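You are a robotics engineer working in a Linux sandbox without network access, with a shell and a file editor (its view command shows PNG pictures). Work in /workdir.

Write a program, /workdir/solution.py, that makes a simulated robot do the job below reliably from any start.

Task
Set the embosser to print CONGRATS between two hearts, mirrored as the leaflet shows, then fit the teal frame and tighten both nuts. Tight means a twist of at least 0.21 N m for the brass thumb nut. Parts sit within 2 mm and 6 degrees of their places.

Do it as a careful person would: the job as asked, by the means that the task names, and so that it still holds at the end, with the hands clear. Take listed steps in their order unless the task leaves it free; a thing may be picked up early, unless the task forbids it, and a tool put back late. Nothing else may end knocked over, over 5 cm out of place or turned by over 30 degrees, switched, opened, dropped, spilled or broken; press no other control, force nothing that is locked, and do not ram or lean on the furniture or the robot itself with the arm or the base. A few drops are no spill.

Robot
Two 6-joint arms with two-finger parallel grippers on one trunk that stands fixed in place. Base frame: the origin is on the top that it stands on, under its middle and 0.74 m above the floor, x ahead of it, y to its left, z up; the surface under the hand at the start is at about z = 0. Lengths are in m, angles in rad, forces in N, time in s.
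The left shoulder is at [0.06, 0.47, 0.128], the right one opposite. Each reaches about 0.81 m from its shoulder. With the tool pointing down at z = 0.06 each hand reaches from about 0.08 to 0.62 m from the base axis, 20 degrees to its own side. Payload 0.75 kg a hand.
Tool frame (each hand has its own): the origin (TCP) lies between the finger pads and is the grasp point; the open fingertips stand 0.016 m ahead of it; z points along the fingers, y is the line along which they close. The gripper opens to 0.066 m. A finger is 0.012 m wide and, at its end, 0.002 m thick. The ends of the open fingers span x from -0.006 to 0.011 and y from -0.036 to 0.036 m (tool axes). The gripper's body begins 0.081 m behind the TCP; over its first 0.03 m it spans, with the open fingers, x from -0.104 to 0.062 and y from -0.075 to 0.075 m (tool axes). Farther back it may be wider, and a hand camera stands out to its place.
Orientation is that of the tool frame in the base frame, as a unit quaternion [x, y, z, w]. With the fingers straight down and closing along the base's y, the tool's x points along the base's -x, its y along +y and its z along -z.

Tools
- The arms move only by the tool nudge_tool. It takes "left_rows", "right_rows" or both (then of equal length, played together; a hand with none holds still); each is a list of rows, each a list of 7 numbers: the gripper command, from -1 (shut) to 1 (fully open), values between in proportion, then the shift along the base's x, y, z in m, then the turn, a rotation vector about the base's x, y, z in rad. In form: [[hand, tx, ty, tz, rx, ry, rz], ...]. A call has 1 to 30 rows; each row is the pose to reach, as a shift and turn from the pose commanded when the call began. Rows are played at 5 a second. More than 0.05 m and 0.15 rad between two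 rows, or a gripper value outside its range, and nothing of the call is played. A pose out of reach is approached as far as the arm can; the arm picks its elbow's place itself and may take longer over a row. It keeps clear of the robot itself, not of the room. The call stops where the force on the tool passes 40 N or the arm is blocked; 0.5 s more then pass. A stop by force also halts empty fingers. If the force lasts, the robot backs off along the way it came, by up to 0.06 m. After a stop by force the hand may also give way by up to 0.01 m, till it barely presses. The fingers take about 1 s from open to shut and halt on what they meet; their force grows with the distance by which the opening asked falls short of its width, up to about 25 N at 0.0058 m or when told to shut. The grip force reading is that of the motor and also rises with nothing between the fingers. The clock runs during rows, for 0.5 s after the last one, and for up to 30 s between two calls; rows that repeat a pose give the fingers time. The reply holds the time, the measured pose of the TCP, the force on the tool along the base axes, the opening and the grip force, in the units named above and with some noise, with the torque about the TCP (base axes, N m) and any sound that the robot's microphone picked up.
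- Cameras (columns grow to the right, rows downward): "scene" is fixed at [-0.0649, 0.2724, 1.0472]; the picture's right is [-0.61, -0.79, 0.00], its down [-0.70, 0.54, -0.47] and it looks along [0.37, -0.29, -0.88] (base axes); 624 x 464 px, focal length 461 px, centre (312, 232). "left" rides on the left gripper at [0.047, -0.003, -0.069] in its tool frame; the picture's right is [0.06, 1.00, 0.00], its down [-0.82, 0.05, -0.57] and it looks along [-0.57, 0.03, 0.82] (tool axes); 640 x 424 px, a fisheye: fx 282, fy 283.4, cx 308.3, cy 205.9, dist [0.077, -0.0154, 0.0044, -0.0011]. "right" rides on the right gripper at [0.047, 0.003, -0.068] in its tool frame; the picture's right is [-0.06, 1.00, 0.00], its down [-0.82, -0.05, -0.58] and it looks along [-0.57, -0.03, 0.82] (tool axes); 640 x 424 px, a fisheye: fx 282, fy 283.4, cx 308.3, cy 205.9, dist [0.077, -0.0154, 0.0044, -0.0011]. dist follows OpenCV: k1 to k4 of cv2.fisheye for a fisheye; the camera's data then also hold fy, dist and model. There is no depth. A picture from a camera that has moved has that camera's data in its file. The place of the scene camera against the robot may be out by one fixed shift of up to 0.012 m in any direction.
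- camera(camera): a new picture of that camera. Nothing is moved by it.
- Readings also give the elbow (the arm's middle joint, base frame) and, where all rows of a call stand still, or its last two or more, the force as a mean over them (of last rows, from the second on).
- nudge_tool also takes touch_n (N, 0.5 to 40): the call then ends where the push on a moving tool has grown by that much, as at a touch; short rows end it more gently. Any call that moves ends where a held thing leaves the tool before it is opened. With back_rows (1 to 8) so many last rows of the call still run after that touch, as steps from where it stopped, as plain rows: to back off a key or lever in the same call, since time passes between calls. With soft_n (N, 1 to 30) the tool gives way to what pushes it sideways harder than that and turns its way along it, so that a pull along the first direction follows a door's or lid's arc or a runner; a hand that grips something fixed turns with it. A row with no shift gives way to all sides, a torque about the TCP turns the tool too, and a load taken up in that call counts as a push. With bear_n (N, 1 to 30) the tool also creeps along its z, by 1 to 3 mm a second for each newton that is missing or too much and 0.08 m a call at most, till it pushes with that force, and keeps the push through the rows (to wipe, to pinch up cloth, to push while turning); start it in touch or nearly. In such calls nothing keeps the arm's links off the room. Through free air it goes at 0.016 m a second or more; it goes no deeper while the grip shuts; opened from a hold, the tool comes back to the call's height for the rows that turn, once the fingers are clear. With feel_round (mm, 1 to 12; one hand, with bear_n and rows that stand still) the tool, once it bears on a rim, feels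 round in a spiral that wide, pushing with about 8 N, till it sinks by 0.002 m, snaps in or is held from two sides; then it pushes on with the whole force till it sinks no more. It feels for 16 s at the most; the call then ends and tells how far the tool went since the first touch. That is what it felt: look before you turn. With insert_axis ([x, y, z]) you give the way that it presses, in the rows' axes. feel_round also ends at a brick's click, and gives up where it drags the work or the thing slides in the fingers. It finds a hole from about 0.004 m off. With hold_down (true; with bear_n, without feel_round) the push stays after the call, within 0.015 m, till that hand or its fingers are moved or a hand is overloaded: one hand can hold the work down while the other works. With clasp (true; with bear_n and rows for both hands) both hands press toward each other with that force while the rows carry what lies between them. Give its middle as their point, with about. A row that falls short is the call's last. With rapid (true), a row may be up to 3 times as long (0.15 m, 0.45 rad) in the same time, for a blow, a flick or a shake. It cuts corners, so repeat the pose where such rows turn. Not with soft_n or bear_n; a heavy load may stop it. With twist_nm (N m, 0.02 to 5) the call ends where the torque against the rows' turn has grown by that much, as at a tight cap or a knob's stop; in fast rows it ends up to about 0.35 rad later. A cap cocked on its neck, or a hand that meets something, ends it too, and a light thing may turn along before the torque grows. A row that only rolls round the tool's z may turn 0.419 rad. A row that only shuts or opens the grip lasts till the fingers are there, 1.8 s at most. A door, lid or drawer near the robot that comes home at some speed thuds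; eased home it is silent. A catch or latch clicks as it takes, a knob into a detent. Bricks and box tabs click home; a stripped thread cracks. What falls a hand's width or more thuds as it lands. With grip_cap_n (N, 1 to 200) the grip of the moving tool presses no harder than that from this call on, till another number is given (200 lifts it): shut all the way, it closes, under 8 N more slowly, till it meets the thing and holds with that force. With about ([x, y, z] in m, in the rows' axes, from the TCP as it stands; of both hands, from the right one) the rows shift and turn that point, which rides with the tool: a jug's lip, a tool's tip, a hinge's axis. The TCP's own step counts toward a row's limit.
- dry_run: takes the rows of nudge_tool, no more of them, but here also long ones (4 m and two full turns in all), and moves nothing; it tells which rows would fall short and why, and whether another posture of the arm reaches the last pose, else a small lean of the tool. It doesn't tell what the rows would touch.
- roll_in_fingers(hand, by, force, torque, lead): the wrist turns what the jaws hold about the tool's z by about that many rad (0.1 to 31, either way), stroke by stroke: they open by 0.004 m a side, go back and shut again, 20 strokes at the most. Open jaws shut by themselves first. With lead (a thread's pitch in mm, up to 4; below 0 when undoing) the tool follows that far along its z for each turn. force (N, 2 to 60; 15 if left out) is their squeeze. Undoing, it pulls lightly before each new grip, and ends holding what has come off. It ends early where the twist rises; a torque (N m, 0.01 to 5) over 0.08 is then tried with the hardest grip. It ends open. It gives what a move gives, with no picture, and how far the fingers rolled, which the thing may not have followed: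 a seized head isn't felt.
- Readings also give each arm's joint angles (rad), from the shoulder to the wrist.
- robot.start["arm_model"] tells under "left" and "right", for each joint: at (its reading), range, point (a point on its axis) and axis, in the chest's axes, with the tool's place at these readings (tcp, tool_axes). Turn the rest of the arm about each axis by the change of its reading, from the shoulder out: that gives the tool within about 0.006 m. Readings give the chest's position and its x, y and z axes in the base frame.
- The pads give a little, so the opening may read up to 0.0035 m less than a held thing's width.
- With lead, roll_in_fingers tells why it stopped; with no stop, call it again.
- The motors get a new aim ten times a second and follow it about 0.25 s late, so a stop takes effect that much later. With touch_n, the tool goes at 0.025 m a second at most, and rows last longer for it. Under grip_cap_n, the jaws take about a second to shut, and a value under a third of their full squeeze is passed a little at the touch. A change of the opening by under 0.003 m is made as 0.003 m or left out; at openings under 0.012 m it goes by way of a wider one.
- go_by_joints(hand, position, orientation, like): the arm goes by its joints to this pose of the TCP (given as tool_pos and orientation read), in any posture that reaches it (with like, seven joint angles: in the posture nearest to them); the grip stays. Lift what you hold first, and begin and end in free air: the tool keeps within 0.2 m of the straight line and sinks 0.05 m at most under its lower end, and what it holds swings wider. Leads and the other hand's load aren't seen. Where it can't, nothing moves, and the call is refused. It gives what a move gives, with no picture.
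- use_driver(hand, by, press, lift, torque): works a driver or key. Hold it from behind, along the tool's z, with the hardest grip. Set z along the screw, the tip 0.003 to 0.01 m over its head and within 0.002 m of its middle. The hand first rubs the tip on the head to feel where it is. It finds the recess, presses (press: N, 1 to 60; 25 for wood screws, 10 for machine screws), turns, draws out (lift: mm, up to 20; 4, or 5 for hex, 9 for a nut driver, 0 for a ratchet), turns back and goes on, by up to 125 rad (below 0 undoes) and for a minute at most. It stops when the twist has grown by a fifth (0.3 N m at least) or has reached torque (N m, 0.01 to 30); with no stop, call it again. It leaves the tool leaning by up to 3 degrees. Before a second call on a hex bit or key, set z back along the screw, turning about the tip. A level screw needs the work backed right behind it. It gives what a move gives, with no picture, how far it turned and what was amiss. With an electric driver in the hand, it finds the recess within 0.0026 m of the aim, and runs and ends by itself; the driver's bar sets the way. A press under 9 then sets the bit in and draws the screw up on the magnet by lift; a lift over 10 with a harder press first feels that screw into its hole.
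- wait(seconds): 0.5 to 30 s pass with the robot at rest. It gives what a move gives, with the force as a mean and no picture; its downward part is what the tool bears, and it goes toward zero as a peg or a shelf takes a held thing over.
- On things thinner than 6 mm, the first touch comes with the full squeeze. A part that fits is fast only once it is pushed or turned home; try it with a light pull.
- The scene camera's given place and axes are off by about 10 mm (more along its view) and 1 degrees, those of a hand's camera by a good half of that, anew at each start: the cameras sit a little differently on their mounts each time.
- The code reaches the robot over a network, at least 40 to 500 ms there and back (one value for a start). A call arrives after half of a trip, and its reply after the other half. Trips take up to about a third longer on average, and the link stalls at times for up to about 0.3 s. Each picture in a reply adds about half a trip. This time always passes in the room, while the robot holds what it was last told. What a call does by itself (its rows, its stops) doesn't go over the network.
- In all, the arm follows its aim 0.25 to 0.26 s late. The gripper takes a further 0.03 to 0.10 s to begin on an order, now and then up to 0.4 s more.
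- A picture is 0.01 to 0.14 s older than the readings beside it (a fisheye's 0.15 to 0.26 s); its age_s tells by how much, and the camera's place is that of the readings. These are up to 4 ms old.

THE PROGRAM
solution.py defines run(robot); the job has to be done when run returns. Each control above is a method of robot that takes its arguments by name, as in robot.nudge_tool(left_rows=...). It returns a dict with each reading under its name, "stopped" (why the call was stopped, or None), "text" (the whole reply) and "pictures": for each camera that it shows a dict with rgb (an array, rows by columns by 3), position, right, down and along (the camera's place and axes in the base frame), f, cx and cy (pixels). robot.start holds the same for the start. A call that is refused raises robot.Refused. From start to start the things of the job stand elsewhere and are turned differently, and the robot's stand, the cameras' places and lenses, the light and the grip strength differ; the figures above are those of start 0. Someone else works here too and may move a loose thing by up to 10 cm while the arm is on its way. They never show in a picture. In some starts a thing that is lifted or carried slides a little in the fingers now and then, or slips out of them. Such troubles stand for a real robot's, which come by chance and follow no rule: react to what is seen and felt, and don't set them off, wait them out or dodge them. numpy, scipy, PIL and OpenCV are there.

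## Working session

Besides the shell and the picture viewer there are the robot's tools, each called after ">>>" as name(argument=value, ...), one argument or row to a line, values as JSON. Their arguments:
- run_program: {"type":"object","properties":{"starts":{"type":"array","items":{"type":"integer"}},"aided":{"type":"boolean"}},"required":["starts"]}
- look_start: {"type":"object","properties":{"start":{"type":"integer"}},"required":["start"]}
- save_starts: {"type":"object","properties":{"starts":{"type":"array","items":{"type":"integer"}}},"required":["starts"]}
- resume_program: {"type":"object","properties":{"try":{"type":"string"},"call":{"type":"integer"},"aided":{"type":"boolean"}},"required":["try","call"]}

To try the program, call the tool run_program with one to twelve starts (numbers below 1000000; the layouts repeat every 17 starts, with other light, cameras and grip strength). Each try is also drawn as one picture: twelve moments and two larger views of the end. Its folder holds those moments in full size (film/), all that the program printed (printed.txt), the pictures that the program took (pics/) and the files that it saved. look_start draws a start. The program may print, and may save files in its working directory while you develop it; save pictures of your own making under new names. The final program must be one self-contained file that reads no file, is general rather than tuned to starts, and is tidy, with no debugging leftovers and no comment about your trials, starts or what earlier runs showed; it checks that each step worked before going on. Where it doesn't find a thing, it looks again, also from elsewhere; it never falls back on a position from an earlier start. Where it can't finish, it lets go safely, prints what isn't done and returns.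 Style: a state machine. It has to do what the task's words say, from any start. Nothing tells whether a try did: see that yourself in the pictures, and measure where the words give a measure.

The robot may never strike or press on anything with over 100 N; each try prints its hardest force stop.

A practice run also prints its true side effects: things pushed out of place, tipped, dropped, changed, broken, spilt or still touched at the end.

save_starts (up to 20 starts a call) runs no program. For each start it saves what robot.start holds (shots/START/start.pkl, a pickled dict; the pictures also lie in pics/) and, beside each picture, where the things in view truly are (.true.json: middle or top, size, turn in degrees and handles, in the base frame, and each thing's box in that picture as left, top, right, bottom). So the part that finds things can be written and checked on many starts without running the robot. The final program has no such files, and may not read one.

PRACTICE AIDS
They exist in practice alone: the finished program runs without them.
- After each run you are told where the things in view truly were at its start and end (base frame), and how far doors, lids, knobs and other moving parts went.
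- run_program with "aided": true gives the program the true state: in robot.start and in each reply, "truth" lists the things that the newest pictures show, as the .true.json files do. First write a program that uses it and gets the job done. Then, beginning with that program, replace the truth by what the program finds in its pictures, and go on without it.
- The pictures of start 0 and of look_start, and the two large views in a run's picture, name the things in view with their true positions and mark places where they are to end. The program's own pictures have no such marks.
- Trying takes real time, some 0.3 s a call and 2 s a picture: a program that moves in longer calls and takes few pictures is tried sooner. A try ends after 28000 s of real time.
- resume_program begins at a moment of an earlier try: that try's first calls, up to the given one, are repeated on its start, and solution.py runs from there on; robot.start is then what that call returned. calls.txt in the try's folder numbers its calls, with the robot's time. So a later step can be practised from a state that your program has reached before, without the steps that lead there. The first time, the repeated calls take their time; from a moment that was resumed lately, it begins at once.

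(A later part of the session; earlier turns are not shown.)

```bash
cd /workdir; cat src/a_math.py src/b_edges.py src/c_parts.py
```

```text
"""Sets the embosser to print CONGRATS between two hearts, fits its frame and tightens both nuts.

The hand cameras find the parts by fitting their outlines to the pictures. One Kalman filter keeps the poses of the
parts together with the errors of the arms and of the camera mounts. The state machine in Job takes one part at a time:

    FIND_RAIL > SURVEY > CHOOSE > APPROACH > GRASP > CARRY > SEAT > RELEASE > VERIFY    each tile, the frame, each nut
                                > RUN_DOWN > TIGHTEN                                    each nut, once it is on its stud
                                > CHECK                                                 before the frame, and at the end

SEARCH looks for a part that is missing, RELAY sets a part down for a better grip (or stands a fallen nut up),
RECOVER follows a move that was stopped, and FINISH takes the hands away.
"""

import collections
import enum
import itertools
import math
import re

import cv2
import numpy as np
from scipy.spatial.transform import Rotation

MM = 0.001
DEG = math.pi / 180
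X_AXIS, Y_AXIS, UP = np.eye(3)


# ---------------------------------------------------------------- rigid motions

def rot(vector):
    return cv2.Rodrigues(np.asarray(vector, float))[0]


def rotvec(matrix):
    return Rotation.from_matrix(matrix).as_rotvec()


def pose(R=None, p=(0, 0, 0)):
    T = np.eye(4)
    if R is not None:
        T[:3, :3] = R
    T[:3, 3] = p
    return T


def shift(x=0.0, y=0.0, z=0.0):
    return pose(None, (x, y, z))


def flat(x, y, yaw, z=0.0):
    return pose(rot(UP * yaw), (x, y, z))


def yaw_of(T):
    return math.atan2(T[1, 0] - T[0, 1], T[0, 0] + T[1, 1])


def tilt_of(T):
    return math.acos(np.clip(T[2, 2], -1, 1))


def inv(T):
    return pose(T[:3, :3].T, -T[:3, :3].T @ T[:3, 3])


def apply(T, points):
    return np.asarray(points, float) @ T[:3, :3].T + T[:3, 3]


def step_to_pose(step):
    return pose(rot(step[3:]), step[:3])


def pose_to_step(T):
    return np.r_[T[:3, 3], rotvec(T[:3, :3])]


def gap(T, goal):
    """The shift and the turn, in the base's axes, from one pose to another."""
    return np.r_[goal[:3, 3] - T[:3, 3], rotvec(goal[:3, :3] @ T[:3, :3].T)]


def adjoint(T):
    """Carries a small step (shift, turn) from T's own axes into the axes that T is given in."""
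    R, p = T[:3, :3], T[:3, 3]
    return np.block([[R, np.cross(p, R.T).T], [np.zeros((3, 3)), R]])


def spread(*sigmas):
    return np.diag(np.square(sigmas))


def wrap(angle):
    return (angle + math.pi) % (2 * math.pi) - math.pi


def unit(v):
    v = np.asarray(v, float)
    return v / (np.linalg.norm(v, axis=-1, keepdims=True) + 1e-12)


def orthonormal(columns):
    u, _, vt = np.linalg.svd(np.array(columns, float).T)
    return u @ vt


# ---------------------------------------------------------------- pictures and outline fitting

class Lens:
    """The fisheye of a hand camera."""

    def __init__(self, picture):
        self.f = np.array([picture["f"], picture.get("fy", picture["f"])], float)
        self.c = np.array([picture["cx"], picture["cy"]], float)
        self.k = np.array(picture["dist"], float)
        self.shape = picture["rgb"].shape[:2]
        v, u = np.mgrid[:self.shape[0], :self.shape[1]]
        self.grid = self.rays(np.stack([u, v], -1)).astype(np.float32)
        self.inside = self.grid[..., 2] > math.cos(60 * DEG)

    def _bend(self, t):
        t2 = t * t
        return 1 + t2 * (self.k[0] + t2 * (self.k[1] + t2 * (self.k[2] + t2 * self.k[3])))

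    def project(self, X):
        r = np.hypot(X[..., 0], X[..., 1]) + 1e-12
        t = np.minimum(np.arctan2(r, X[..., 2]), 1.6)
        return X[..., :2] * (t * self._bend(t) / r)[..., None] * self.f + self.c

    def rays(self, uv):
        xy = (np.asarray(uv, float) - self.c) / self.f
        bent = np.linalg.norm(xy, axis=-1) + 1e-12
        t = bent
        for _ in range(10):
            t = bent / self._bend(t)
        return np.concatenate([xy * (np.sin(t) / bent)[..., None], np.cos(t)[..., None]], -1)


class Photo:
    """A white-balanced picture with one channel for each colour that matters."""

    def __init__(self, rgb, lens):
        self.lens = lens
        img = cv2.GaussianBlur(rgb.astype(np.float32), (0, 0), 0.6)
        some = img[::4, ::4][lens.inside[::4, ::4]]
        top = some.max(1)
        grey = some[(top > 0.55 * np.percentile(top, 75)) & (top < 250)]
        chroma = np.log(grey[:, [0, 2]] + 1) - np.log(grey[:, 1:2] + 1)
        cast = np.median(chroma, 0)
        for radius in (0.15, 0.08, 0.05):
            near = np.linalg.norm(chroma - cast, axis=1) < radius
            if near.any():
                cast = np.median(chroma[near], 0)
        level = np.median(grey[:, 1])
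        balanced = img / (np.exp([cast[0], 0, cast[1]]) * level).astype(np.float32)
        red, green, blue = np.log(balanced + 0.08).transpose(2, 0, 1)
        yellow, glare = (red + green) / 2 - blue, self._glare(img)
        light = np.log(balanced.mean(2) + 0.25)
        self.channels = {"light": light, "without print": cv2.morphologyEx(light, cv2.MORPH_CLOSE, np.ones((21, 21))),
                         "red": red - 1.3 * green + 0.3 * blue, "teal": (green + blue) / 2 - red, "yellow": yellow,
                         "yellow or glare": np.maximum(yellow, 0.9 * glare - 0.1),
                         "brass": np.maximum(balanced @ np.float32([0.6, 0.4, -1]), 1.4 * glare - 1)}
        self.clear = lens.inside.copy()

    @staticmethod
    def _glare(img):
        """Where polished brass may be too bright to show its colour: small patches that are burnt out."""
        bright = img[..., :2].min(2)
        around = cv2.resize(cv2.medianBlur(bright[::8, ::8].astype(np.uint8), 17), bright.shape[::-1])
        floor = around.clip(233, 247).astype(np.float32) + 3
        return np.clip((bright - floor) / (0.75 * (255 - floor)), 0, 1) * (around < 247)

    def sample(self, channel, uv):
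        uv = np.asarray(uv, np.float32)
        return cv2.remap(self.channels[channel], uv[..., 0], uv[..., 1], cv2.INTER_LINEAR,
                         borderMode=cv2.BORDER_REPLICATE)

    def shows(self, uv):
        h, w = self.clear.shape
        u, v = np.round(uv[..., 0]).astype(int), np.round(uv[..., 1]).astype(int)
        return (u > 1) & (u < w - 2) & (v > 1) & (v < h - 2) & self.clear[v.clip(0, h - 1), u.clip(0, w - 1)]


CHANNELS = ("light", "red", "teal", "brass", "without print")
BLEED = np.array([0, 0, 0, 0.6, 0])     # pixels by which a bright ground eats into an edge of each channel


class Outline:
    """Sample points on the edges of a part, in its own frame.

    Each has its tangent, the way along which the channel rises (zero if either way may),
    and a face that must look at the camera. Boxes (low and high corner) hide what lies behind them.
    """

    def __init__(self, boxes=()):
        self.rows = np.zeros((0, 14))
        self.boxes = [(np.eye(4), np.array(lo, float), np.array(hi, float)) for lo, hi in boxes]

    def add(self, points, tangents, rising=(0, 0, 0), face=(0, 0, 0), channel="light", tag=0):
        rows = np.zeros((len(points), 14))
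        rows[:, 0:3], rows[:, 3:6], rows[:, 6:9], rows[:, 9:12] = points, unit(tangents), rising, unit(face)
        rows[:, 12], rows[:, 13] = CHANNELS.index(channel), tag
        self.rows = np.vstack([self.rows, rows])

    def line(self, a, b, pitch, *args, trim=1.2 * MM, **kwargs):
        a, b = np.array(a, float), np.array(b, float)
        length = np.linalg.norm(b - a)
        count = max(1, round((length - 2 * trim) / pitch))
        along = (trim + (np.arange(count) + 0.5) / count * (length - 2 * trim)) / length
        self.add(a + along[:, None] * (b - a), b - a, *args, **kwargs)

    def circle(self, centre, radius, count, outward, **kwargs):
        angles = np.arange(count) * 2 * math.pi / count
        out = np.stack([np.cos(angles), np.sin(angles), 0 * angles], 1)
        self.add(np.array(centre) + radius * out, np.cross(UP, out), outward * out, **kwargs)

    def joined(self, other, T=np.eye(4)):
        both = Outline()
        rows = other.rows.copy()
        rows[:, :12] = (rows[:, :12].reshape(-1, 4, 3) @ T[:3, :3].T).reshape(-1, 12)
        rows[:, :3] += T[:3, 3]
        both.rows = np.vstack([self.rows, rows])
        both.boxes = self.boxes + moved_boxes(other.boxes, T)
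        return both


def moved_boxes(boxes, T):
    return [(T @ B, lo, hi) for B, lo, hi in boxes]


def hidden(points, eye, boxes, grow=0.0):
    """Which points lie behind one of the boxes, seen from the eye."""
    out = np.zeros(len(points), bool)
    for B, lo, hi in boxes:
        back = inv(B)
        start = apply(back, points)
        way = apply(back, eye) - start
        way[np.abs(way) < 1e-9] = 1e-9
        a, b = (lo - grow - start) / way, (hi + grow - start) / way
        enter, leave = np.minimum(a, b).max(1), np.maximum(a, b).min(1)
        out |= (enter < leave) & (leave > 0) & (enter < 1)
    return out


class Fit:
    """Result of an outline fit: the pose in the camera, how firmly and which way the edges pull, and what matched."""

    def __init__(self, T, info, pull, rows, error):
        self.T, self.info, self.pull, self.rows, self.error = T, info, pull, rows, error
        self.count = int(np.sum(error < 1.0))
        self.share = self.count / max(len(error), 1)

    def count_of(self, tag):
        return int(np.sum(self.error[self.rows[:, 13] == tag] < 1.0))

    def share_of(self, tag, if_none=0.0):
        error = self.error[self.rows[:, 13] == tag]
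        return float(np.mean(error < 1.0)) if len(error) > 3 else if_none

    def turned(self, angle):
        """The same fit, for a part that looks alike when it is turned by this angle."""
        turn = flat(0, 0, angle)
        A = adjoint(turn)
        return Fit(self.T @ turn, A.T @ self.info @ A, A.T @ self.pull, self.rows, self.error)


def edge_candidates(photo, outline, T, reach, blockers, far):
    """For each visible outline point: the edges along its normal, and how a small step moves it there."""
    rows, eye = outline.rows, inv(T)[:3, 3]
    to_eye = eye - rows[:, :3]
    uv = photo.lens.project(apply(T, rows[:, :3]))
    keep = photo.shows(uv) & (np.sum(unit(to_eye) * rows[:, 9:12], 1) >= np.where(rows[:, 9:12].any(1), 0.06, -1))
    keep &= np.linalg.norm(to_eye, axis=1) < far
    keep[keep] = ~hidden(rows[keep, :3], eye, outline.boxes, -0.15 * MM)
    keep[keep] = ~hidden(rows[keep, :3], eye, blockers, 1.2 * MM)
    rows, uv = rows[keep], uv[keep]
    if len(rows) < 6:
        return None
    points = rows[:, :3]
    flow = np.stack([(photo.lens.project(apply(T, points + 1e-5 * axis)) - uv) / 1e-5 for axis in np.eye(3)], -1)
    tangent = unit(np.einsum("nij,nj->ni", flow, rows[:, 3:6]))
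    normal = tangent[:, ::-1] * [-1, 1]
    across = np.einsum("ni,nij->nj", normal, flow)
    sign = np.sign(np.sum(across * rows[:, 6:9], 1))
    s = np.arange(-reach - 1.5, reach + 1.6, 0.5)
    slope = np.zeros((len(rows), len(s) - 4))
    for index in np.unique(rows[:, 12]):
        mine = rows[:, 12] == index
        line = uv[mine, None] + normal[mine, None] * s[:, None]
        profile = sum(photo.sample(CHANNELS[int(index)], line + side * tangent[mine, None]) for side in (-1.2, 0, 1.2))
        slope[mine] = (profile[:, 4:] + profile[:, 3:-1] - profile[:, 1:-3] - profile[:, :-4]) / 9
    slope = np.where(sign[:, None] == 0, np.abs(slope), slope * sign[:, None])
    before, here, after = slope[:, :-2], slope[:, 1:-1], slope[:, 2:]
    peaks = np.where((here > before) & (here >= after) & (here > 0.008), here, 0)
    place = s[3:-3] + 0.25 * (before - after) / np.minimum(before - 2 * here + after, -1e-9)
    place -= (sign * BLEED[rows[:, 12].astype(int)])[:, None]
    best = np.argsort(-peaks, 1)[:, :4]
    peaks, place = np.take_along_axis(peaks, best, 1), np.take_along_axis(place, best, 1)
    weight = peaks / (peaks + 0.02) * np.sqrt(peaks / (peaks[:, :1] + 1e-9))
    return rows, np.hstack([across, np.cross(points, across)]), np.where(peaks > 0, place, 1e3), weight


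def fit_outline(photo, outline, T, cov, blockers=(), far=0.6, starts=60):
    """Finds a part near the pose T (in the camera), which is uncertain by cov (in the part's axes)."""
    prior = np.linalg.inv(cov)
    rng = np.random.default_rng(0)
    total = np.zeros(6)
    found = edge_candidates(photo, outline, T, 1, blockers, far)
    if found is None:
        return None
    wide = float(np.clip(2.5 * np.sqrt(np.percentile(np.einsum("ni,ij,nj->n", found[1], cov, found[1]), 80)), 3, 40))
    for reach, tries, widths in ((wide, starts, np.geomspace(max(wide / 4, 1.5), 1.0, 9)),
                                 (max(3.0, wide / 4), 1, (1.5, 1.0, 1.0, 0.7)), (2.5, 1, (0.7, 0.6, 0.5, 0.5))):
        found = edge_candidates(photo, outline, T @ step_to_pose(total), round(reach), blockers, far)
        if found is None:
            return None
        rows, J, place, weight = found
        outer = (J[:, :, None] * J[:, None, :]).reshape(len(J), 36)
        steps = rng.standard_normal((tries, 6)) @ np.linalg.cholesky(cov).T
        steps[0] = 0
        for width in widths:
            miss = place - (steps @ J.T)[..., None]
            pull = weight / (1 + (miss / width) ** 2) ** 2
            trust = pull / (pull.sum(2, keepdims=True) + 0.1) / (2 * width ** 2)
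            info = (trust.sum(2) @ outer).reshape(-1, 6, 6)
            force = (trust * miss).sum(2) @ J - (steps + total) @ prior
            steps = steps + np.linalg.solve(info + prior, force[..., None])[..., 0]
        miss = place - (steps @ J.T)[..., None]
        score = (weight / (1 + miss ** 2)).max(2).sum(1)
        best = int(np.argmax(score - 0.5 * np.einsum("mi,ij,mj->m", steps + total, prior, steps + total)))
        total = pose_to_step(step_to_pose(total) @ step_to_pose(steps[best]))
    return Fit(T @ step_to_pose(total), info[best], prior @ total, rows, np.abs(miss[best]).min(1))



# ---------------------------------------------------------------- the shapes of the parts

WORD = "♥CONGRATS♥"                     # mirrored: it runs from the robot's right to its left
RAIL_TOP, POCKET_FLOOR, POCKET_PITCH = 20 * MM, 13.6 * MM, 20.97 * MM
STUD_X, STUD_TOP = 143 * MM, 42 * MM
FRAME_HEIGHT, NUT_HEIGHT = 10 * MM, 18 * MM
NUT_REST = 6 * MM                       # how high over the frame a nut rests before it is turned
LETTER_FOOT, LETTER_TOP = 23.9 * MM, 26 * MM
PAGE_LEAN = 34 * DEG
BODY, ACROSS = 1, 2                     # tags of outline points


def mm(*values):
    return np.array(values, float) * MM


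TILE_BOXES = [(mm(-8.8, -9.5, 0), mm(8.8, 9.5, 23.1)), (mm(-8.8, -13.7, 0), mm(8.8, 13.7, 5.6))]
NUT_BOXES = [(mm(-9.5, -9.5, 7.5), mm(9.5, 9.5, 17.5))]


def pocket(index):
    return shift((4.5 - index) * POCKET_PITCH, 0, POCKET_FLOOR)


def rail_outline():
    rail = Outline([(mm(-162, -28, 0), mm(162, 28, 13))] + [(mm(x - 3, -3, 20), mm(x + 3, 3, 41)) for x in (-143, 143)])
    for s in (-1, 1):
        rail.line(mm(-161.6, s * 27.5, 20), mm(161.6, s * 27.5, 20), 5 * MM, -s * Y_AXIS)
        rail.line(mm(s * 161.6, -27.5, 20), mm(s * 161.6, 27.5, 20), 5 * MM, -s * X_AXIS, tag=ACROSS)
        for index in range(len(WORD)):
            x = pocket(index)[0, 3] / MM
            rail.line(mm(x - 9.8, s * 14.45, 20), mm(x + 9.8, s * 14.45, 20), 5 * MM, s * Y_AXIS, -s * Y_AXIS)
            rail.line(mm(x + s * 9.8, -14.45, 20), mm(x + s * 9.8, 14.45, 20), 5 * MM, s * X_AXIS,
                      0.15 * UP - s * X_AXIS, tag=ACROSS)
        rail.circle((s * STUD_X, 0, STUD_TOP), 2.15 * MM, 8, 0)
    return rail


def frame_outline(bore=3.3 * MM):
    frame = Outline([(mm(-160, -22, 1.5), mm(160, -10.6, 10)), (mm(-160, 10.6, 1.5), mm(160, 22, 10)),
                     (mm(-160, -22, 1.5), mm(-106, 22, 10)), (mm(106, -22, 1.5), mm(160, 22, 10))])
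    for s in (-1, 1):
        for a, b, out, pitch, tag in (((-160, s * 21.9), (160, s * 21.9), s * Y_AXIS, 7, BODY),
                                      ((s * 160, -21.9), (s * 160, 21.9), s * X_AXIS, 4, ACROSS),
                                      ((-106, s * 10.55), (106, s * 10.55), -s * Y_AXIS, 7, BODY),
                                      ((s * 106, -10.55), (s * 106, 10.55), -s * X_AXIS, 4, ACROSS)):
            frame.line(mm(*a, 10), mm(*b, 10), pitch * MM, -out, -out, "teal", tag)
            frame.line(mm(*a, 10), mm(*b, 10), pitch * MM, -out, out - 0.1 * UP, "light", tag)
            if out @ mm(*a, 0) > 0:
                frame.line(mm(*a, 0.3), mm(*b, 0.3), pitch * MM, -out, out - 0.1 * UP, "teal", tag)
        frame.circle((s * STUD_X, 0, FRAME_HEIGHT), bore, 10, 1)
    return frame


def nut_outline():
    nut = Outline(NUT_BOXES)
    angles = np.arange(48) * 7.5 * DEG
    out = np.stack([np.cos(angles), np.sin(angles), 0 * angles], 1)
    along = np.cross(UP, out)
    nut.add(13.85 * MM * out + 17.7 * MM * UP, along, -out, 0.15 * UP - out, "brass", BODY)
    nut.add(13.3 * MM * out + NUT_HEIGHT * UP, along, 0, out - 0.15 * UP)
    nut.add(13.9 * MM * out + 7.1 * MM * UP, along, -out, out - 0.1 * UP, "brass", BODY)
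    nut.circle(17.7 * MM * UP, 3.6 * MM, 10, 0)
    return nut


RING = np.array([rot(UP * angle) @ X_AXIS for angle in np.arange(24) * 15 * DEG])
NUT_RIMS = np.vstack([radius * RING + z * UP for radius, z in mm((13.9, 17.8), (13.9, 8.4), (7.4, 0))])
MIDDLE = 12 * MM * UP                   # of a nut or a tile


def lying(tilt):
    """The pose of a nut that lies on the table with its middle over the origin, tilted by this rotation vector."""
    T = pose(rot(tilt)) @ shift(*-MIDDLE)
    return shift(z=-apply(T, NUT_RIMS)[:, 2].min()) @ T


def is_fallen(T):
    return tilt_of(T) > 20 * DEG


def leaflet_outline():
    page = pose(rot(X_AXIS * (math.pi / 2 - PAGE_LEAN)))
    sheet = Outline([(mm(-213, 0, -2), mm(213, 320, 0))])
    sheet.line(mm(-213, 2, 0), mm(213, 2, 0), 8 * MM, Y_AXIS, channel="without print")
    for s in (-1, 1):
        sheet.line(mm(s * 213, 2, 0), mm(s * 213, 200, 0), 8 * MM, -s * X_AXIS, channel="without print", tag=ACROSS)
    return Outline().joined(sheet, page)


def finger_outline(opening):
    edges = (((-0.5, 0.1, 14), (-21, 5.8, -42.4), -X_AXIS, 2.5),       # both ends, the light side, the pitch
             ((1.5, 0, 15.7), (10, 0, 15.8), UP, 1.4),
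             ((8.5, 5.5, -29.3), (10.7, 6.7, -40.8), -X_AXIS, 2),
             ((11.7, 6.8, -43.5), (18.2, 7.4, -50.3), -X_AXIS, 1.6),
             ((19.1, 7.7, -55.6), (12.1, 7.2, -55.9), UP, 1.4),
             ((9.5, 1.8, 16.6), (18.6, 21.8, -28.9), X_AXIS, 2.1))
    fingers = Outline()
    for s in (-1, 1):
        for a, b, rising, pitch in edges:
            a, b = [(mm(*end) + opening / 2 * Y_AXIS) * (1, s, 1) for end in (a, b)]
            fingers.line(a, b, pitch * MM, rising, trim=0)
    return fingers


def finger_hulls(opening):
    """Corner points of convex pieces that cover the fingers, in the tool frame."""
    pieces = (((-0.5, 0, 16), (10, 2, 16), (19, 22, -29), (-21, 6, -42)),
              ((19, 22, -29), (28, 35, -50), (28, 8, -50), (21, 6, -37), (-21, 6, -42), (-23, 7, -58), (25, 9, -65)))
    return [(mm(*piece) + opening / 2 * Y_AXIS) * (1, s, 1) for piece in pieces for s in (-1, 1)]


def arc(x, y, a, b, first, last):
    angles = np.linspace(first, last, 40) * DEG
    return list(zip(x + a * np.cos(angles), y + b * np.sin(angles)))


def bowl(width, bottom):
    return [(-4, -6), (-4, 6)] + arc(0.8, (6 + bottom) / 2, width, (6 - bottom) / 2, 90, -90) + [(-4, bottom)]


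HEART = arc(3.55, 2.77, 3.55, 3.55, -46, 172) + arc(-3.55, 2.77, 3.55, 3.55, 8, 226) + [(0, -5.7)]
STROKES = {                             # middle lines in mm, as the letters print
    "♥": [],
    "A": [[(-5, -6), (0, 5.9), (5, -6)], [(-3.5, -2.6), (3.5, -2.6)]],
    "C": [arc(0.4, 0, 5.2, 6, 45, 315)],
    "E": [[(4, 6), (-4, 6), (-4, -6), (4, -6)], [(-4, 0), (3, 0)]],
    "G": [arc(0, 0, 4.9, 5.9, 52, 348) + [(0.8, -1.25)]],
    "N": [[(-4.5, -6), (-4.5, 6), (4.5, -6), (4.5, 6)]],
    "O": [arc(0, 0, 5, 6, 0, 360)],
    "P": [bowl(3.4, -0.8)],
    "R": [bowl(3.2, -0.4), [(0, -0.4), (4.5, -6)]],
    "S": [arc(0, 3, 4.2, 3, 30, 270) + arc(0, -3, 4.2, 3, 90, -150)],
    "T": [[(-4.9, 6), (4.9, 6)], [(0, 6), (0, -5.9)]],
}
SAME_UPSIDE_DOWN = "NOS"


class Glyph:
    """The raised, mirrored letter of a tile: as a drawing, and as an outline together with the tile's body."""

    SIZE, CELL = 240, 0.1 * MM
    PATCH = np.stack([*np.meshgrid(*[np.linspace(-9.3, 9.3, 32) * MM] * 2), np.zeros((32, 32))], -1)

    def __init__(self, letter):
        self.letter = letter
        ink = np.zeros((self.SIZE, self.SIZE), np.uint8)

        def cells(points):
            return np.round((mm(*points) * (-1, 1) / self.CELL + self.SIZE / 2) * 16).astype(np.int32)

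        cv2.polylines(ink, [cells(stroke) for stroke in STROKES[letter]], False, 1, 22, shift=4)
        if letter == "♥":
            cv2.fillPoly(ink, [cells(HEART)], 1, shift=4)
        self.ink = ink.astype(np.float32)
        self.soft = cv2.GaussianBlur(self.ink, (0, 0), 8)
        self.middle = np.r_[(np.argwhere(ink).mean(0)[::-1] - self.SIZE / 2) * self.CELL, 0]
        self.outline = self._body()
        rise = np.gradient(cv2.GaussianBlur(self.ink, (0, 0), 3))
        for contour in cv2.findContours(ink, cv2.RETR_LIST, cv2.CHAIN_APPROX_NONE)[0]:
            for z, every, facing in ((LETTER_TOP, 11, (1, 1, 0.15)), (LETTER_FOOT, 26, (-1, -1, 0))):
                u, v = contour[::every, 0].T
                inward = unit(np.stack([rise[1][v, u], rise[0][v, u], 0.0 * u], 1))
                points = np.stack([u - self.SIZE / 2, v - self.SIZE / 2, 0 * u], 1) * self.CELL + z * UP
                self.outline.add(points, np.cross(UP, inward), inward, (inward + UP) * facing, "red")

    @staticmethod
    def _body():
        body = Outline(TILE_BOXES)
        (x, y, top), (_, foot, rim) = TILE_BOXES[0][1], TILE_BOXES[1][1]
        for s in (-1, 1):
            edges = [((-x, s * y, top), (x, s * y, top)), ((s * x, -y, top), (s * x, y, top)),
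                     ((-x, s * foot, rim), (x, s * foot, rim)), ((-x, s * foot, 0), (x, s * foot, 0)),
                     ((s * x, -foot, 0), (s * x, foot, 0))]
            edges += [((s * x, t * y, rim), (s * x, t * y, top)) for t in (-1, 1)]
            for a, b in edges:
                body.line(a, b, 2.2 * MM, tag=BODY)
        return body

    def drawn(self, points):
        cells = (points[..., :2] / self.CELL + self.SIZE / 2).astype(np.float32)
        return cv2.remap(self.soft, cells[..., 0], cells[..., 1], cv2.INTER_LINEAR)

    def likeness(self, photo, T):
        """Correlation between the picture and this letter on a tile with the pose T in the camera."""
        points = self.PATCH + LETTER_TOP * UP
        ray = points - inv(T)[:3, 3]
        ray /= np.maximum(-ray[..., 2:], 1e-3)
        drawing = np.max([self.drawn(points + ray * depth) for depth in mm(0, 1.1, 2.2)], 0)
        return float(standard(drawing) @ standard(photo.sample("red", photo.lens.project(apply(T, points)))))


def standard(patch):
    return unit(patch.ravel() - patch.mean())
```

```bash
cd /workdir; cat src/d_belief.py src/e_arm.py
```

```text
# ---------------------------------------------------------------- what is known of every pose

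class Belief:
    """A Kalman filter over the arms' joint errors, the cameras' mounts and the poses of the things."""

    def __init__(self):
        self.cov = np.zeros((0, 0))
        self.members = []

    def enrol(self, member, cov):
        member.slot = slice(len(self.cov), len(self.cov) + len(cov))
        self.cov = np.pad(self.cov, (0, len(cov)))
        self.cov[member.slot, member.slot] = cov
        self.members.append(member)

    def fade(self, slot, keep, cov):
        """Keeps a share of what is known of some states, and adds doubt to them."""
        self.cov[slot] *= keep
        self.cov[:, slot] *= keep
        self.cov[slot, slot] += cov

    def expect(self, thing, camera):
        """The thing's pose in the camera, and how it depends on the states."""
        T = thing.pose()
        return inv(camera.pose()) @ T, adjoint(inv(T)) @ (thing.sensitivity() - camera.sensitivity())

    def absorb(self, thing, camera, fit, blur=1.0):
        trust = min(1.0, 50 / max(fit.count, 1))
        info, pull = trust * fit.info, trust * fit.pull
        back = adjoint(inv(fit.T))
        noise = blur ** 2 * back @ spread(*mm(0.08, 0.08, 0.08), 0.0007, 0.0007, 0.0007) @ back.T
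        applied = np.zeros(len(self.cov))
        for _ in range(3):
            T, H = self.expect(thing, camera)
            cross = self.cov @ H.T
            gain = cross @ np.linalg.inv(np.eye(6) + info @ (noise + H @ cross))
            change = gain @ (pull + info @ (pose_to_step(inv(T) @ fit.T) + H @ applied))
            for member in self.members:
                member.correct((change - applied)[member.slot])
            applied = change
        self.cov -= gain @ info @ cross.T
        self.cov = (self.cov + self.cov.T) / 2


class Thing:
    """Something rigid, placed relative to its carrier: the table (None), another thing or an arm."""

    def __init__(self, belief, kind, outline, local, cov, carrier=None):
        self.belief, self.kind, self.outline = belief, kind, outline
        self.local, self.carrier = local, carrier
        self.quality = 0.0
        belief.enrol(self, cov)

    def pose(self):
        return self.local if self.carrier is None else self.carrier.pose() @ self.local

    def position(self):
        return self.pose()[:3, 3]

    def boxes(self):
        return moved_boxes(self.outline.boxes, self.pose())

    def sensitivity(self):
        S = np.zeros((6, len(self.belief.cov))) if self.carrier is None else self.carrier.sensitivity()
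        S[:, self.slot] = adjoint(self.pose())
        return S

    def correct(self, step):
        self.local = self.local @ step_to_pose(step)

    def put(self, T, cov, carrier=None):
        """Forgets where it was: it is now at about T in the base frame, and rides on the carrier."""
        self.local, self.carrier = (T if carrier is None else inv(carrier.pose()) @ T), carrier
        self.belief.fade(self.slot, 0, cov)

    def doubt(self, cov):
        self.belief.fade(self.slot, 1, cov)


def on_table(shift_sigma, turn_sigma):
    return spread(shift_sigma, shift_sigma, 0.1 * MM, 0.001, 0.001, turn_sigma)


def anyhow(shift_sigma, turn_sigma):
    return spread(*[shift_sigma] * 3, *[turn_sigma] * 3)


# ---------------------------------------------------------------- the arms

DOWN = pose(np.diag([-1.0, 1.0, -1.0]))     # the tool pointing down, its camera towards the robot
FULL_OPENING, FULL_SQUEEZE = 66 * MM, 200
SAFE_FOLD = 0.1
TRUNK_BERTH = 0.08                          # how near the base axis an arm may pass


class Interrupted(Exception):
    """A move was stopped or fell far short."""


class Bumped(Interrupted):
    """A move was stopped by something that the hand met."""


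def fold_margin(q):
    """About how much farther an arm may fold before its hand meets the upper arm or the arm's foot."""
    across = math.sin(q[5]) ** 2
    at_upper_arm = min(2.99 - 0.3 * q[4] - 0.06 * (across + abs(q[3])), 2.77)
    at_foot = 2.85 - 0.15 * q[1] - 0.28 * q[4] - 0.04 * across
    return min(at_upper_arm, at_foot) - q[2]


class Drive:
    """How an arm's joints trail their aims: by a sag under gravity, and by a play against the way they go.

    It is learnt from move to move, together with the offset between the true aim and the one reckoned here.
    """

    SAG = np.diag([0, 0.065, 0.029, 0.02, 0.03, 0]) + np.diag([0, -0.037, 0, 0, 0], 1)
    PLAY = np.array([4.6, 10.5, 7.6, 2.2, 1.7, 5.5]) * 1e-3
    SCATTER = np.array([1.2, 2.0, 1.5, 2.0, 2.2, 2.5]) * 1e-3
    WANDER = 0.75 * MM

    def __init__(self):
        self.bias, self.play = np.zeros(6), self.PLAY.copy()
        self.cov = spread(*mm(3, 3, 3), 0.008, 0.008, 0.008, *self.SCATTER, *self.PLAY / 6)

    def lead(self, J, way=0):
        return self.SAG @ J[2] + self.bias + way * self.play

    def doubt_aim(self, sigma):
        self.cov[:6], self.cov[:, :6] = 0, 0
        self.cov[:6, :6] = anyhow(sigma, 3 * sigma)

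    def learn(self, T, J, lag, way, travel):
        """Takes the lag after a free move; gives the change that the reckoned aim needs."""
        self.cov[6:12, 6:12] += spread(*self.SCATTER / 3) * min(0.02 + travel, 1)
        offset = np.linalg.solve(J, np.block([[np.eye(3), np.zeros((3, 3))], [np.zeros((3, 3)), T[:3, :3]]]))
        moved = way != 0
        H = np.hstack([offset, np.eye(6), np.diag(way)])[moved]
        noise = spread(*self.SCATTER[moved]) + self.WANDER ** 2 * H[:, :3] @ H[:, :3].T
        gain = self.cov @ H.T @ np.linalg.inv(H @ self.cov @ H.T + noise)
        change = gain @ (lag - self.lead(J, way))[moved]
        self.cov -= gain @ H @ self.cov
        self.bias += change[6:12]
        self.play += change[12:]
        return -offset @ change[:6]


class Arm:
    """One arm. Its true joint angles are the read ones plus an error that the cameras measure."""

    JOINTS = [0, 1, 3, 4, 5, 6]
    SHOULDER, WRIST = [1], [3, 4, 5]
    WOBBLE = np.array([0.7, 0.9, 1.2, 2.0, 2.0, 2.0]) * 1e-3
    STRAIGHT_ELBOW = 0.45

    def __init__(self, robot, side, belief):
        self.robot, self.side, self.belief = robot, side, belief
        start, model = robot.start, robot.start["arm_model"][side]
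        chest = pose(orthonormal(start["chest axes"]), start["chest position"])
        self.home = np.array(model["at"])[self.JOINTS]
        self.limits = np.array(model["range"])[self.JOINTS].T
        self.points = apply(chest, np.array(model["point"])[self.JOINTS])
        self.axes = unit(np.array(model["axis"])[self.JOINTS] @ chest[:3, :3].T)
        self.home_pose = chest @ pose(orthonormal(model["tool_axes"]), model["tcp"])
        self.shoulder = self.points[1]
        self.roll_way = np.eye(6)[5] * np.sign(self.axes[5] @ self.home_pose[:3, 2])

        self.error = np.zeros(12)           # a lasting part, and a part that changes with the posture
        belief.enrol(self, spread(*np.array([1.2, 1.2, 1.5, 3, 3, 4]) * DEG, *self.WOBBLE))
        picture = start["pictures"][side]
        self.lens = Lens(picture)
        given = pose(orthonormal([picture["right"], picture["down"], picture["along"]]), picture["position"])
        self.camera = Thing(belief, "camera", None, inv(self.home_pose) @ given,
                            spread(*mm(4, 4, 7), 0.01, 0.01, 0.01), self)

        self.q = self.home.copy()
        self.opening, self.grip = start[f"{side}_opening"], 1.0
        self.pressed = False                # harder than the joints' friction explains
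        self.drive, self.trim, self.at_rest = Drive(), np.zeros(6), np.zeros(6)
        self.aim = self.q + self.drive.lead(self.jacobian(self.q)[1])

    # -- kinematics

    def chain(self, q):
        """The tool's pose, and the twist that each joint gives it."""
        R, p, twists = np.eye(3), np.zeros(3), np.zeros((2, 6, 3))
        for i, (axis, point, turn) in enumerate(zip(self.axes, self.points, q - self.home)):
            twists[0, i], twists[1, i] = R @ point + p, R @ axis
            R = R @ rot(axis * turn)
            p = twists[0, i] - R @ point
        return pose(R, p) @ self.home_pose, np.vstack([np.cross(twists[0], twists[1]).T, twists[1].T])

    def tool_at(self, q):
        return self.chain(q + self.error[:6] + self.error[6:])[0]

    def pose(self):
        return self.tool_at(self.q)

    def sensitivity(self):
        S = np.zeros((6, len(self.belief.cov)))
        S[:, self.slot] = np.tile(self.chain(self.q + self.error[:6] + self.error[6:])[1], 2)
        return S

    def correct(self, step):
        self.error += step

    def jacobian(self, q):
        T, twists = self.chain(q)
        return T, adjoint(shift(*-T[:3, 3])) @ twists

    def _miss(self, q, T):
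        now, J = self.jacobian(q)
        return gap(now, T), J

    def solve(self, T, near=None, roll_slack=0.0):
        """Joint readings that put the true tool at T, or None. The last joint may stop short by roll_slack."""
        error, way = self.error[:6] + self.error[6:], T[:3, 3] - self.shoulder
        if np.linalg.norm(np.linspace(self.shoulder, T[:3, 3], 20)[:, :2], axis=1).min() < TRUNK_BERTH:
            return None
        if near is None:
            q = np.array([math.atan2(way[1], way[0]) * self.axes[0, 2], 0.2, 1.4, 0, 1.5, 0])
            q[5] = rotvec(self.chain(q)[0][:3, :3].T @ T[:3, :3])[2] * self.roll_way[5]
        else:
            q = near + error
        for _ in range(20):
            miss, J = self._miss(q, T)
            if np.abs(miss).max() < 1e-5:
                break
            step = np.linalg.solve(J.T @ J + 1e-6 * np.eye(6), J.T @ miss)
            q = q + step / max(1.0, np.abs(step).max() / 0.4)
        else:
            return None
        q = q - error
        if near is None:
            q[5] = wrap(q[5])
        allowed = q.clip(self.limits[0] + 0.06, self.limits[1] - 0.06)
        in_range = np.all(np.abs(q - allowed) <= np.eye(6)[5] * roll_slack)
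        return allowed if in_range and q[2] >= self.STRAIGHT_ELBOW and fold_margin(allowed) > -0.08 else None

    def can_pass(self, path):
        """Whether the arm stays clear of itself along these joint angles. Where that is close, the robot is asked."""
        if min(map(fold_margin, path)) > SAFE_FOLD:
            return True
        lead_in = np.linspace(self.aim, path[0] - 0.5 * np.eye(6)[2], 16)[1:]
        aims = [q + self.drive.lead(self.jacobian(q)[1]) + 0.02 * np.eye(6)[2] for q in path]
        verdict = self.robot.dry_run(**self._rows([*lead_in, *aims]))["text"]
        short = re.search(r"fall short: row ([\d, ]+)", verdict)
        return not short or int(short[1].split()[-1]) <= len(lead_in)

    def fine_step(self, now, goal):
        """The turns of shoulder and wrist that take a held pose to the goal's place and heading,
        and the shift and turn that the wrist contributes."""
        J = (adjoint(shift(*-now[:3, 3])) @ self.sensitivity()[:, self.slot])[[0, 1, 2, 5], :6]
        step, joints = np.zeros(6), self.SHOULDER + self.WRIST
        step[joints] = np.linalg.solve(J[:, joints], gap(now, goal)[[0, 1, 2, 5]])
        return step, J[:, self.WRIST] @ step[self.WRIST]

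    # -- readings

    def read(self, reply):
        """Takes the joint angles that agree best with the read ones and with the read pose of the tool."""
        side = self.side
        q = np.array(reply[f"{side}_joint angles"])[self.JOINTS]
        miss, J = self._miss(q, pose(Rotation.from_quat(reply[f"{side}_orientation"]).as_matrix(),
                                     reply[f"{side}_tool_pos"]))
        weighted = J.T / np.square([0.1 * MM, 0.0008]).repeat(3)
        q = q + np.linalg.solve(weighted @ J + np.eye(6) / 0.0007 ** 2, weighted @ miss)
        travel = np.abs(q - self.q) @ [1, 1, 1, 1, 1, 0.3]
        keep = math.exp(-travel / 0.5 - min(travel, 0.02))
        self.error[6:] *= keep
        self.belief.fade(slice(self.slot.start + 6, self.slot.stop), keep, (1 - keep ** 2) * spread(*self.WOBBLE))
        self.q, self.opening = q, reply[f"{side}_opening"]
        self.pressed = reply[f"{side}_wrist_force"][2] > 16 or np.linalg.norm(reply[f"{side}_torque"]) > 1.2
        return reply

    def snap(self):
        return self.robot.camera(camera=self.side)["pictures"][self.side]["rgb"]

    # -- moves

    def lose_aim(self):
        """After a stop the robot aims so as to stay where it is."""
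        self.aim = self.q + self.drive.lead(self.jacobian(self.q)[1])
        self.drive.doubt_aim(2.5 * MM)

    def _rows(self, aims):
        base = self.chain(self.aim)[0]
        return {f"{self.side}_rows": [[self.grip, *gap(base, self.chain(aim)[0]).tolist()] for aim in aims]}

    def _play(self, aims, **options):
        reply = self.read(self.robot.nudge_tool(**self._rows(aims), **options))
        self.aim = aims[-1].copy()
        if reply["stopped"] or "out of reach" in reply["text"] or np.abs(self.aim - self.q).max() > 0.15:
            self.lose_aim()
            reason = reply["stopped"] or f"the {self.side} arm fell short"
            raise Bumped(reason) if "force on the tool" in reason or "blocked" in reason else Interrupted(reason)
        return reply

    def _drive(self, aims):
        steps = []
        for a, b in zip([self.aim] + aims, aims):
            step = gap(self.chain(a)[0], self.chain(b)[0])
            count = math.ceil(max(np.linalg.norm(step[:3]) / 0.045, np.linalg.norm(step[3:]) / 0.135, 1))
            steps += list(np.linspace(a, b, count + 1)[1:])
        steps += steps[-1:]
        for first in range(0, len(steps), 30):
            self._play(steps[first:first + 30])
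            if self.grip == -1 and self.opening < 8 * MM:
                raise Interrupted("the fingers are empty")

    def _paced(self, knots, speed):
        """Joint angles along the knots, one for each row, easing in and out."""
        steps = [gap(self.chain(a)[0], self.chain(b)[0]) for a, b in zip(knots, knots[1:])]
        along = np.cumsum([0] + [max(np.linalg.norm(step[:3]) / (0.2 * speed), np.linalg.norm(step[3:]) / 0.11, 1e-6)
                                 for step in steps])
        count = math.ceil(along[-1] + min(4.0, 2 * along[-1]))
        pace = np.minimum(np.minimum(np.arange(1, count + 1) / 3, (np.arange(count, 0, -1) / 4) ** 1.5), 1)
        return np.stack([np.interp(np.cumsum(pace) / pace.sum() * along[-1], along, joint)
                         for joint in np.transpose(knots)], 1)

    def follow(self, legs, speed=0.12, touching=False):
        """Goes through the legs, each a list of joint angles that leads on from the one before."""
        before, start, place, way, aims = self.q, self.q, self.q, np.zeros(6), []
        self.trim = np.zeros(6)
        for leg in legs:
            for q in self._paced([start, *leg], speed):
                driven = np.abs(q - place) > 0.0015
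                way, place = np.where(driven, np.sign(q - place), way), np.where(driven, q, place)
                aims.append((q + self.drive.lead(self.jacobian(q)[1], way)).clip(*self.limits))
            start = leg[-1]
        if aims:
            self._drive(aims)
        if aims and not touching:
            if self.pressed:
                raise Bumped(f"the {self.side} hand touches something")
            travel = np.abs(self.q - before)
            way = way * (travel > 0.004)
            self.aim += self.drive.learn(*self.jacobian(self.q), self.aim - self.q, way, travel.sum())

    def turn_joints(self, step, joints):
        """Turns only the given joints. The others are aimed at the middle of their play, where they stay put.
        A joint leaps as it breaks loose, so a short turn takes a run-up."""
        way = np.zeros(6)
        way[joints] = np.sign(step[joints]) * (np.abs(step[joints]) > 0.0016)
        step, before = step * (way != 0), self.q
        start = self.q + self.drive.lead(self.jacobian(self.q)[1], way) + self.trim
        goal = start + step
        short = (way != 0) & (np.abs(step) < 0.006) & np.isin(range(6), self.WRIST)
        start = np.where(short, goal - way * (0.01 + 2 * self.drive.play), start)
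        self._drive([start] * (1 + short.any()) + [start + share * (goal - start) for share in (0.4, 0.75, 1)])
        if joints is self.WRIST:
            self.trim[joints] += np.clip((step - self.q + before) / 2, -0.003, 0.003)[joints]

    def straight(self, q_from, T, roll_slack=0.2):
        """A leg on which the tool goes straight to T, or None."""
        start = self.tool_at(q_from)
        step = gap(start, T)
        count = math.ceil(max(np.linalg.norm(step[:3]) / 0.015, np.linalg.norm(step[3:]) / 0.2, 1))
        leg = [q_from]
        for share in np.arange(1, count + 1) / count:
            leg.append(self.solve(pose(rot(step[3:] * share) @ start[:3, :3], start[:3, 3] + step[:3] * share),
                                  leg[-1], roll_slack))
            if leg[-1] is None:
                return None
        return leg[1:]

    def glide(self, T, speed=0.05, touching=False):
        leg = self.straight(self.q, T)
        if leg is None:
            raise Interrupted(f"the {self.side} arm cannot reach")
        self.follow([leg], speed, touching)

    def settle(self, T, within, tries=3):
        for _ in range(tries):
            self.glide(T)
            if np.linalg.norm(gap(self.pose(), T)[:3]) < within:
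                break

    def set_opening(self, opening):
        self.grip = float(np.clip(2 * opening / FULL_OPENING - 1, -1, 1))
        self._play([self.aim] * 2, grip_cap_n=FULL_SQUEEZE)

    def _sweep(self, step, pace):
        shares = np.linspace(0, 1, min(math.ceil(abs(step[5]) / pace), 24) + 1)[1:]
        return [self.aim + share * step for share in (*shares, 1, 1)]

    def roll(self, turn):
        """Rolls the last joint briskly, clockwise from behind. That shakes the other joints to rest."""
        self._play(self._sweep(turn * self.roll_way, 0.42), rapid=True)
        self.at_rest = self.aim - self.q - self.drive.lead(self.jacobian(self.q)[1])

    def relax(self):
        """Takes the strain of the last move off the joints: shaken, they would creep on and drag the work along."""
        aim = self.q + self.drive.lead(self.jacobian(self.q)[1]) + self.at_rest
        self._play([np.r_[aim[:5], self.aim[5]]] * 2)

    def screw(self, turn, pace, pitch, squeeze, twist):
        """Shuts the fingers and rolls them down a thread; tells whether the twist rose as far as given.
        Shutting and rolling are one call, so that the twist counts from nothing."""
        sink = turn / (2 * math.pi) * pitch / self.jacobian(self.q)[1][2, 1]
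        self.grip = -1.0
        try:
            self._play([self.aim] * 4 + self._sweep(turn * self.roll_way - sink * np.eye(6)[1], pace),
                       rapid=pace > 0.14, grip_cap_n=squeeze, twist_nm=twist)
        except Interrupted as stop:
            if "torque" not in str(stop):
                raise
            return True
        return False
```

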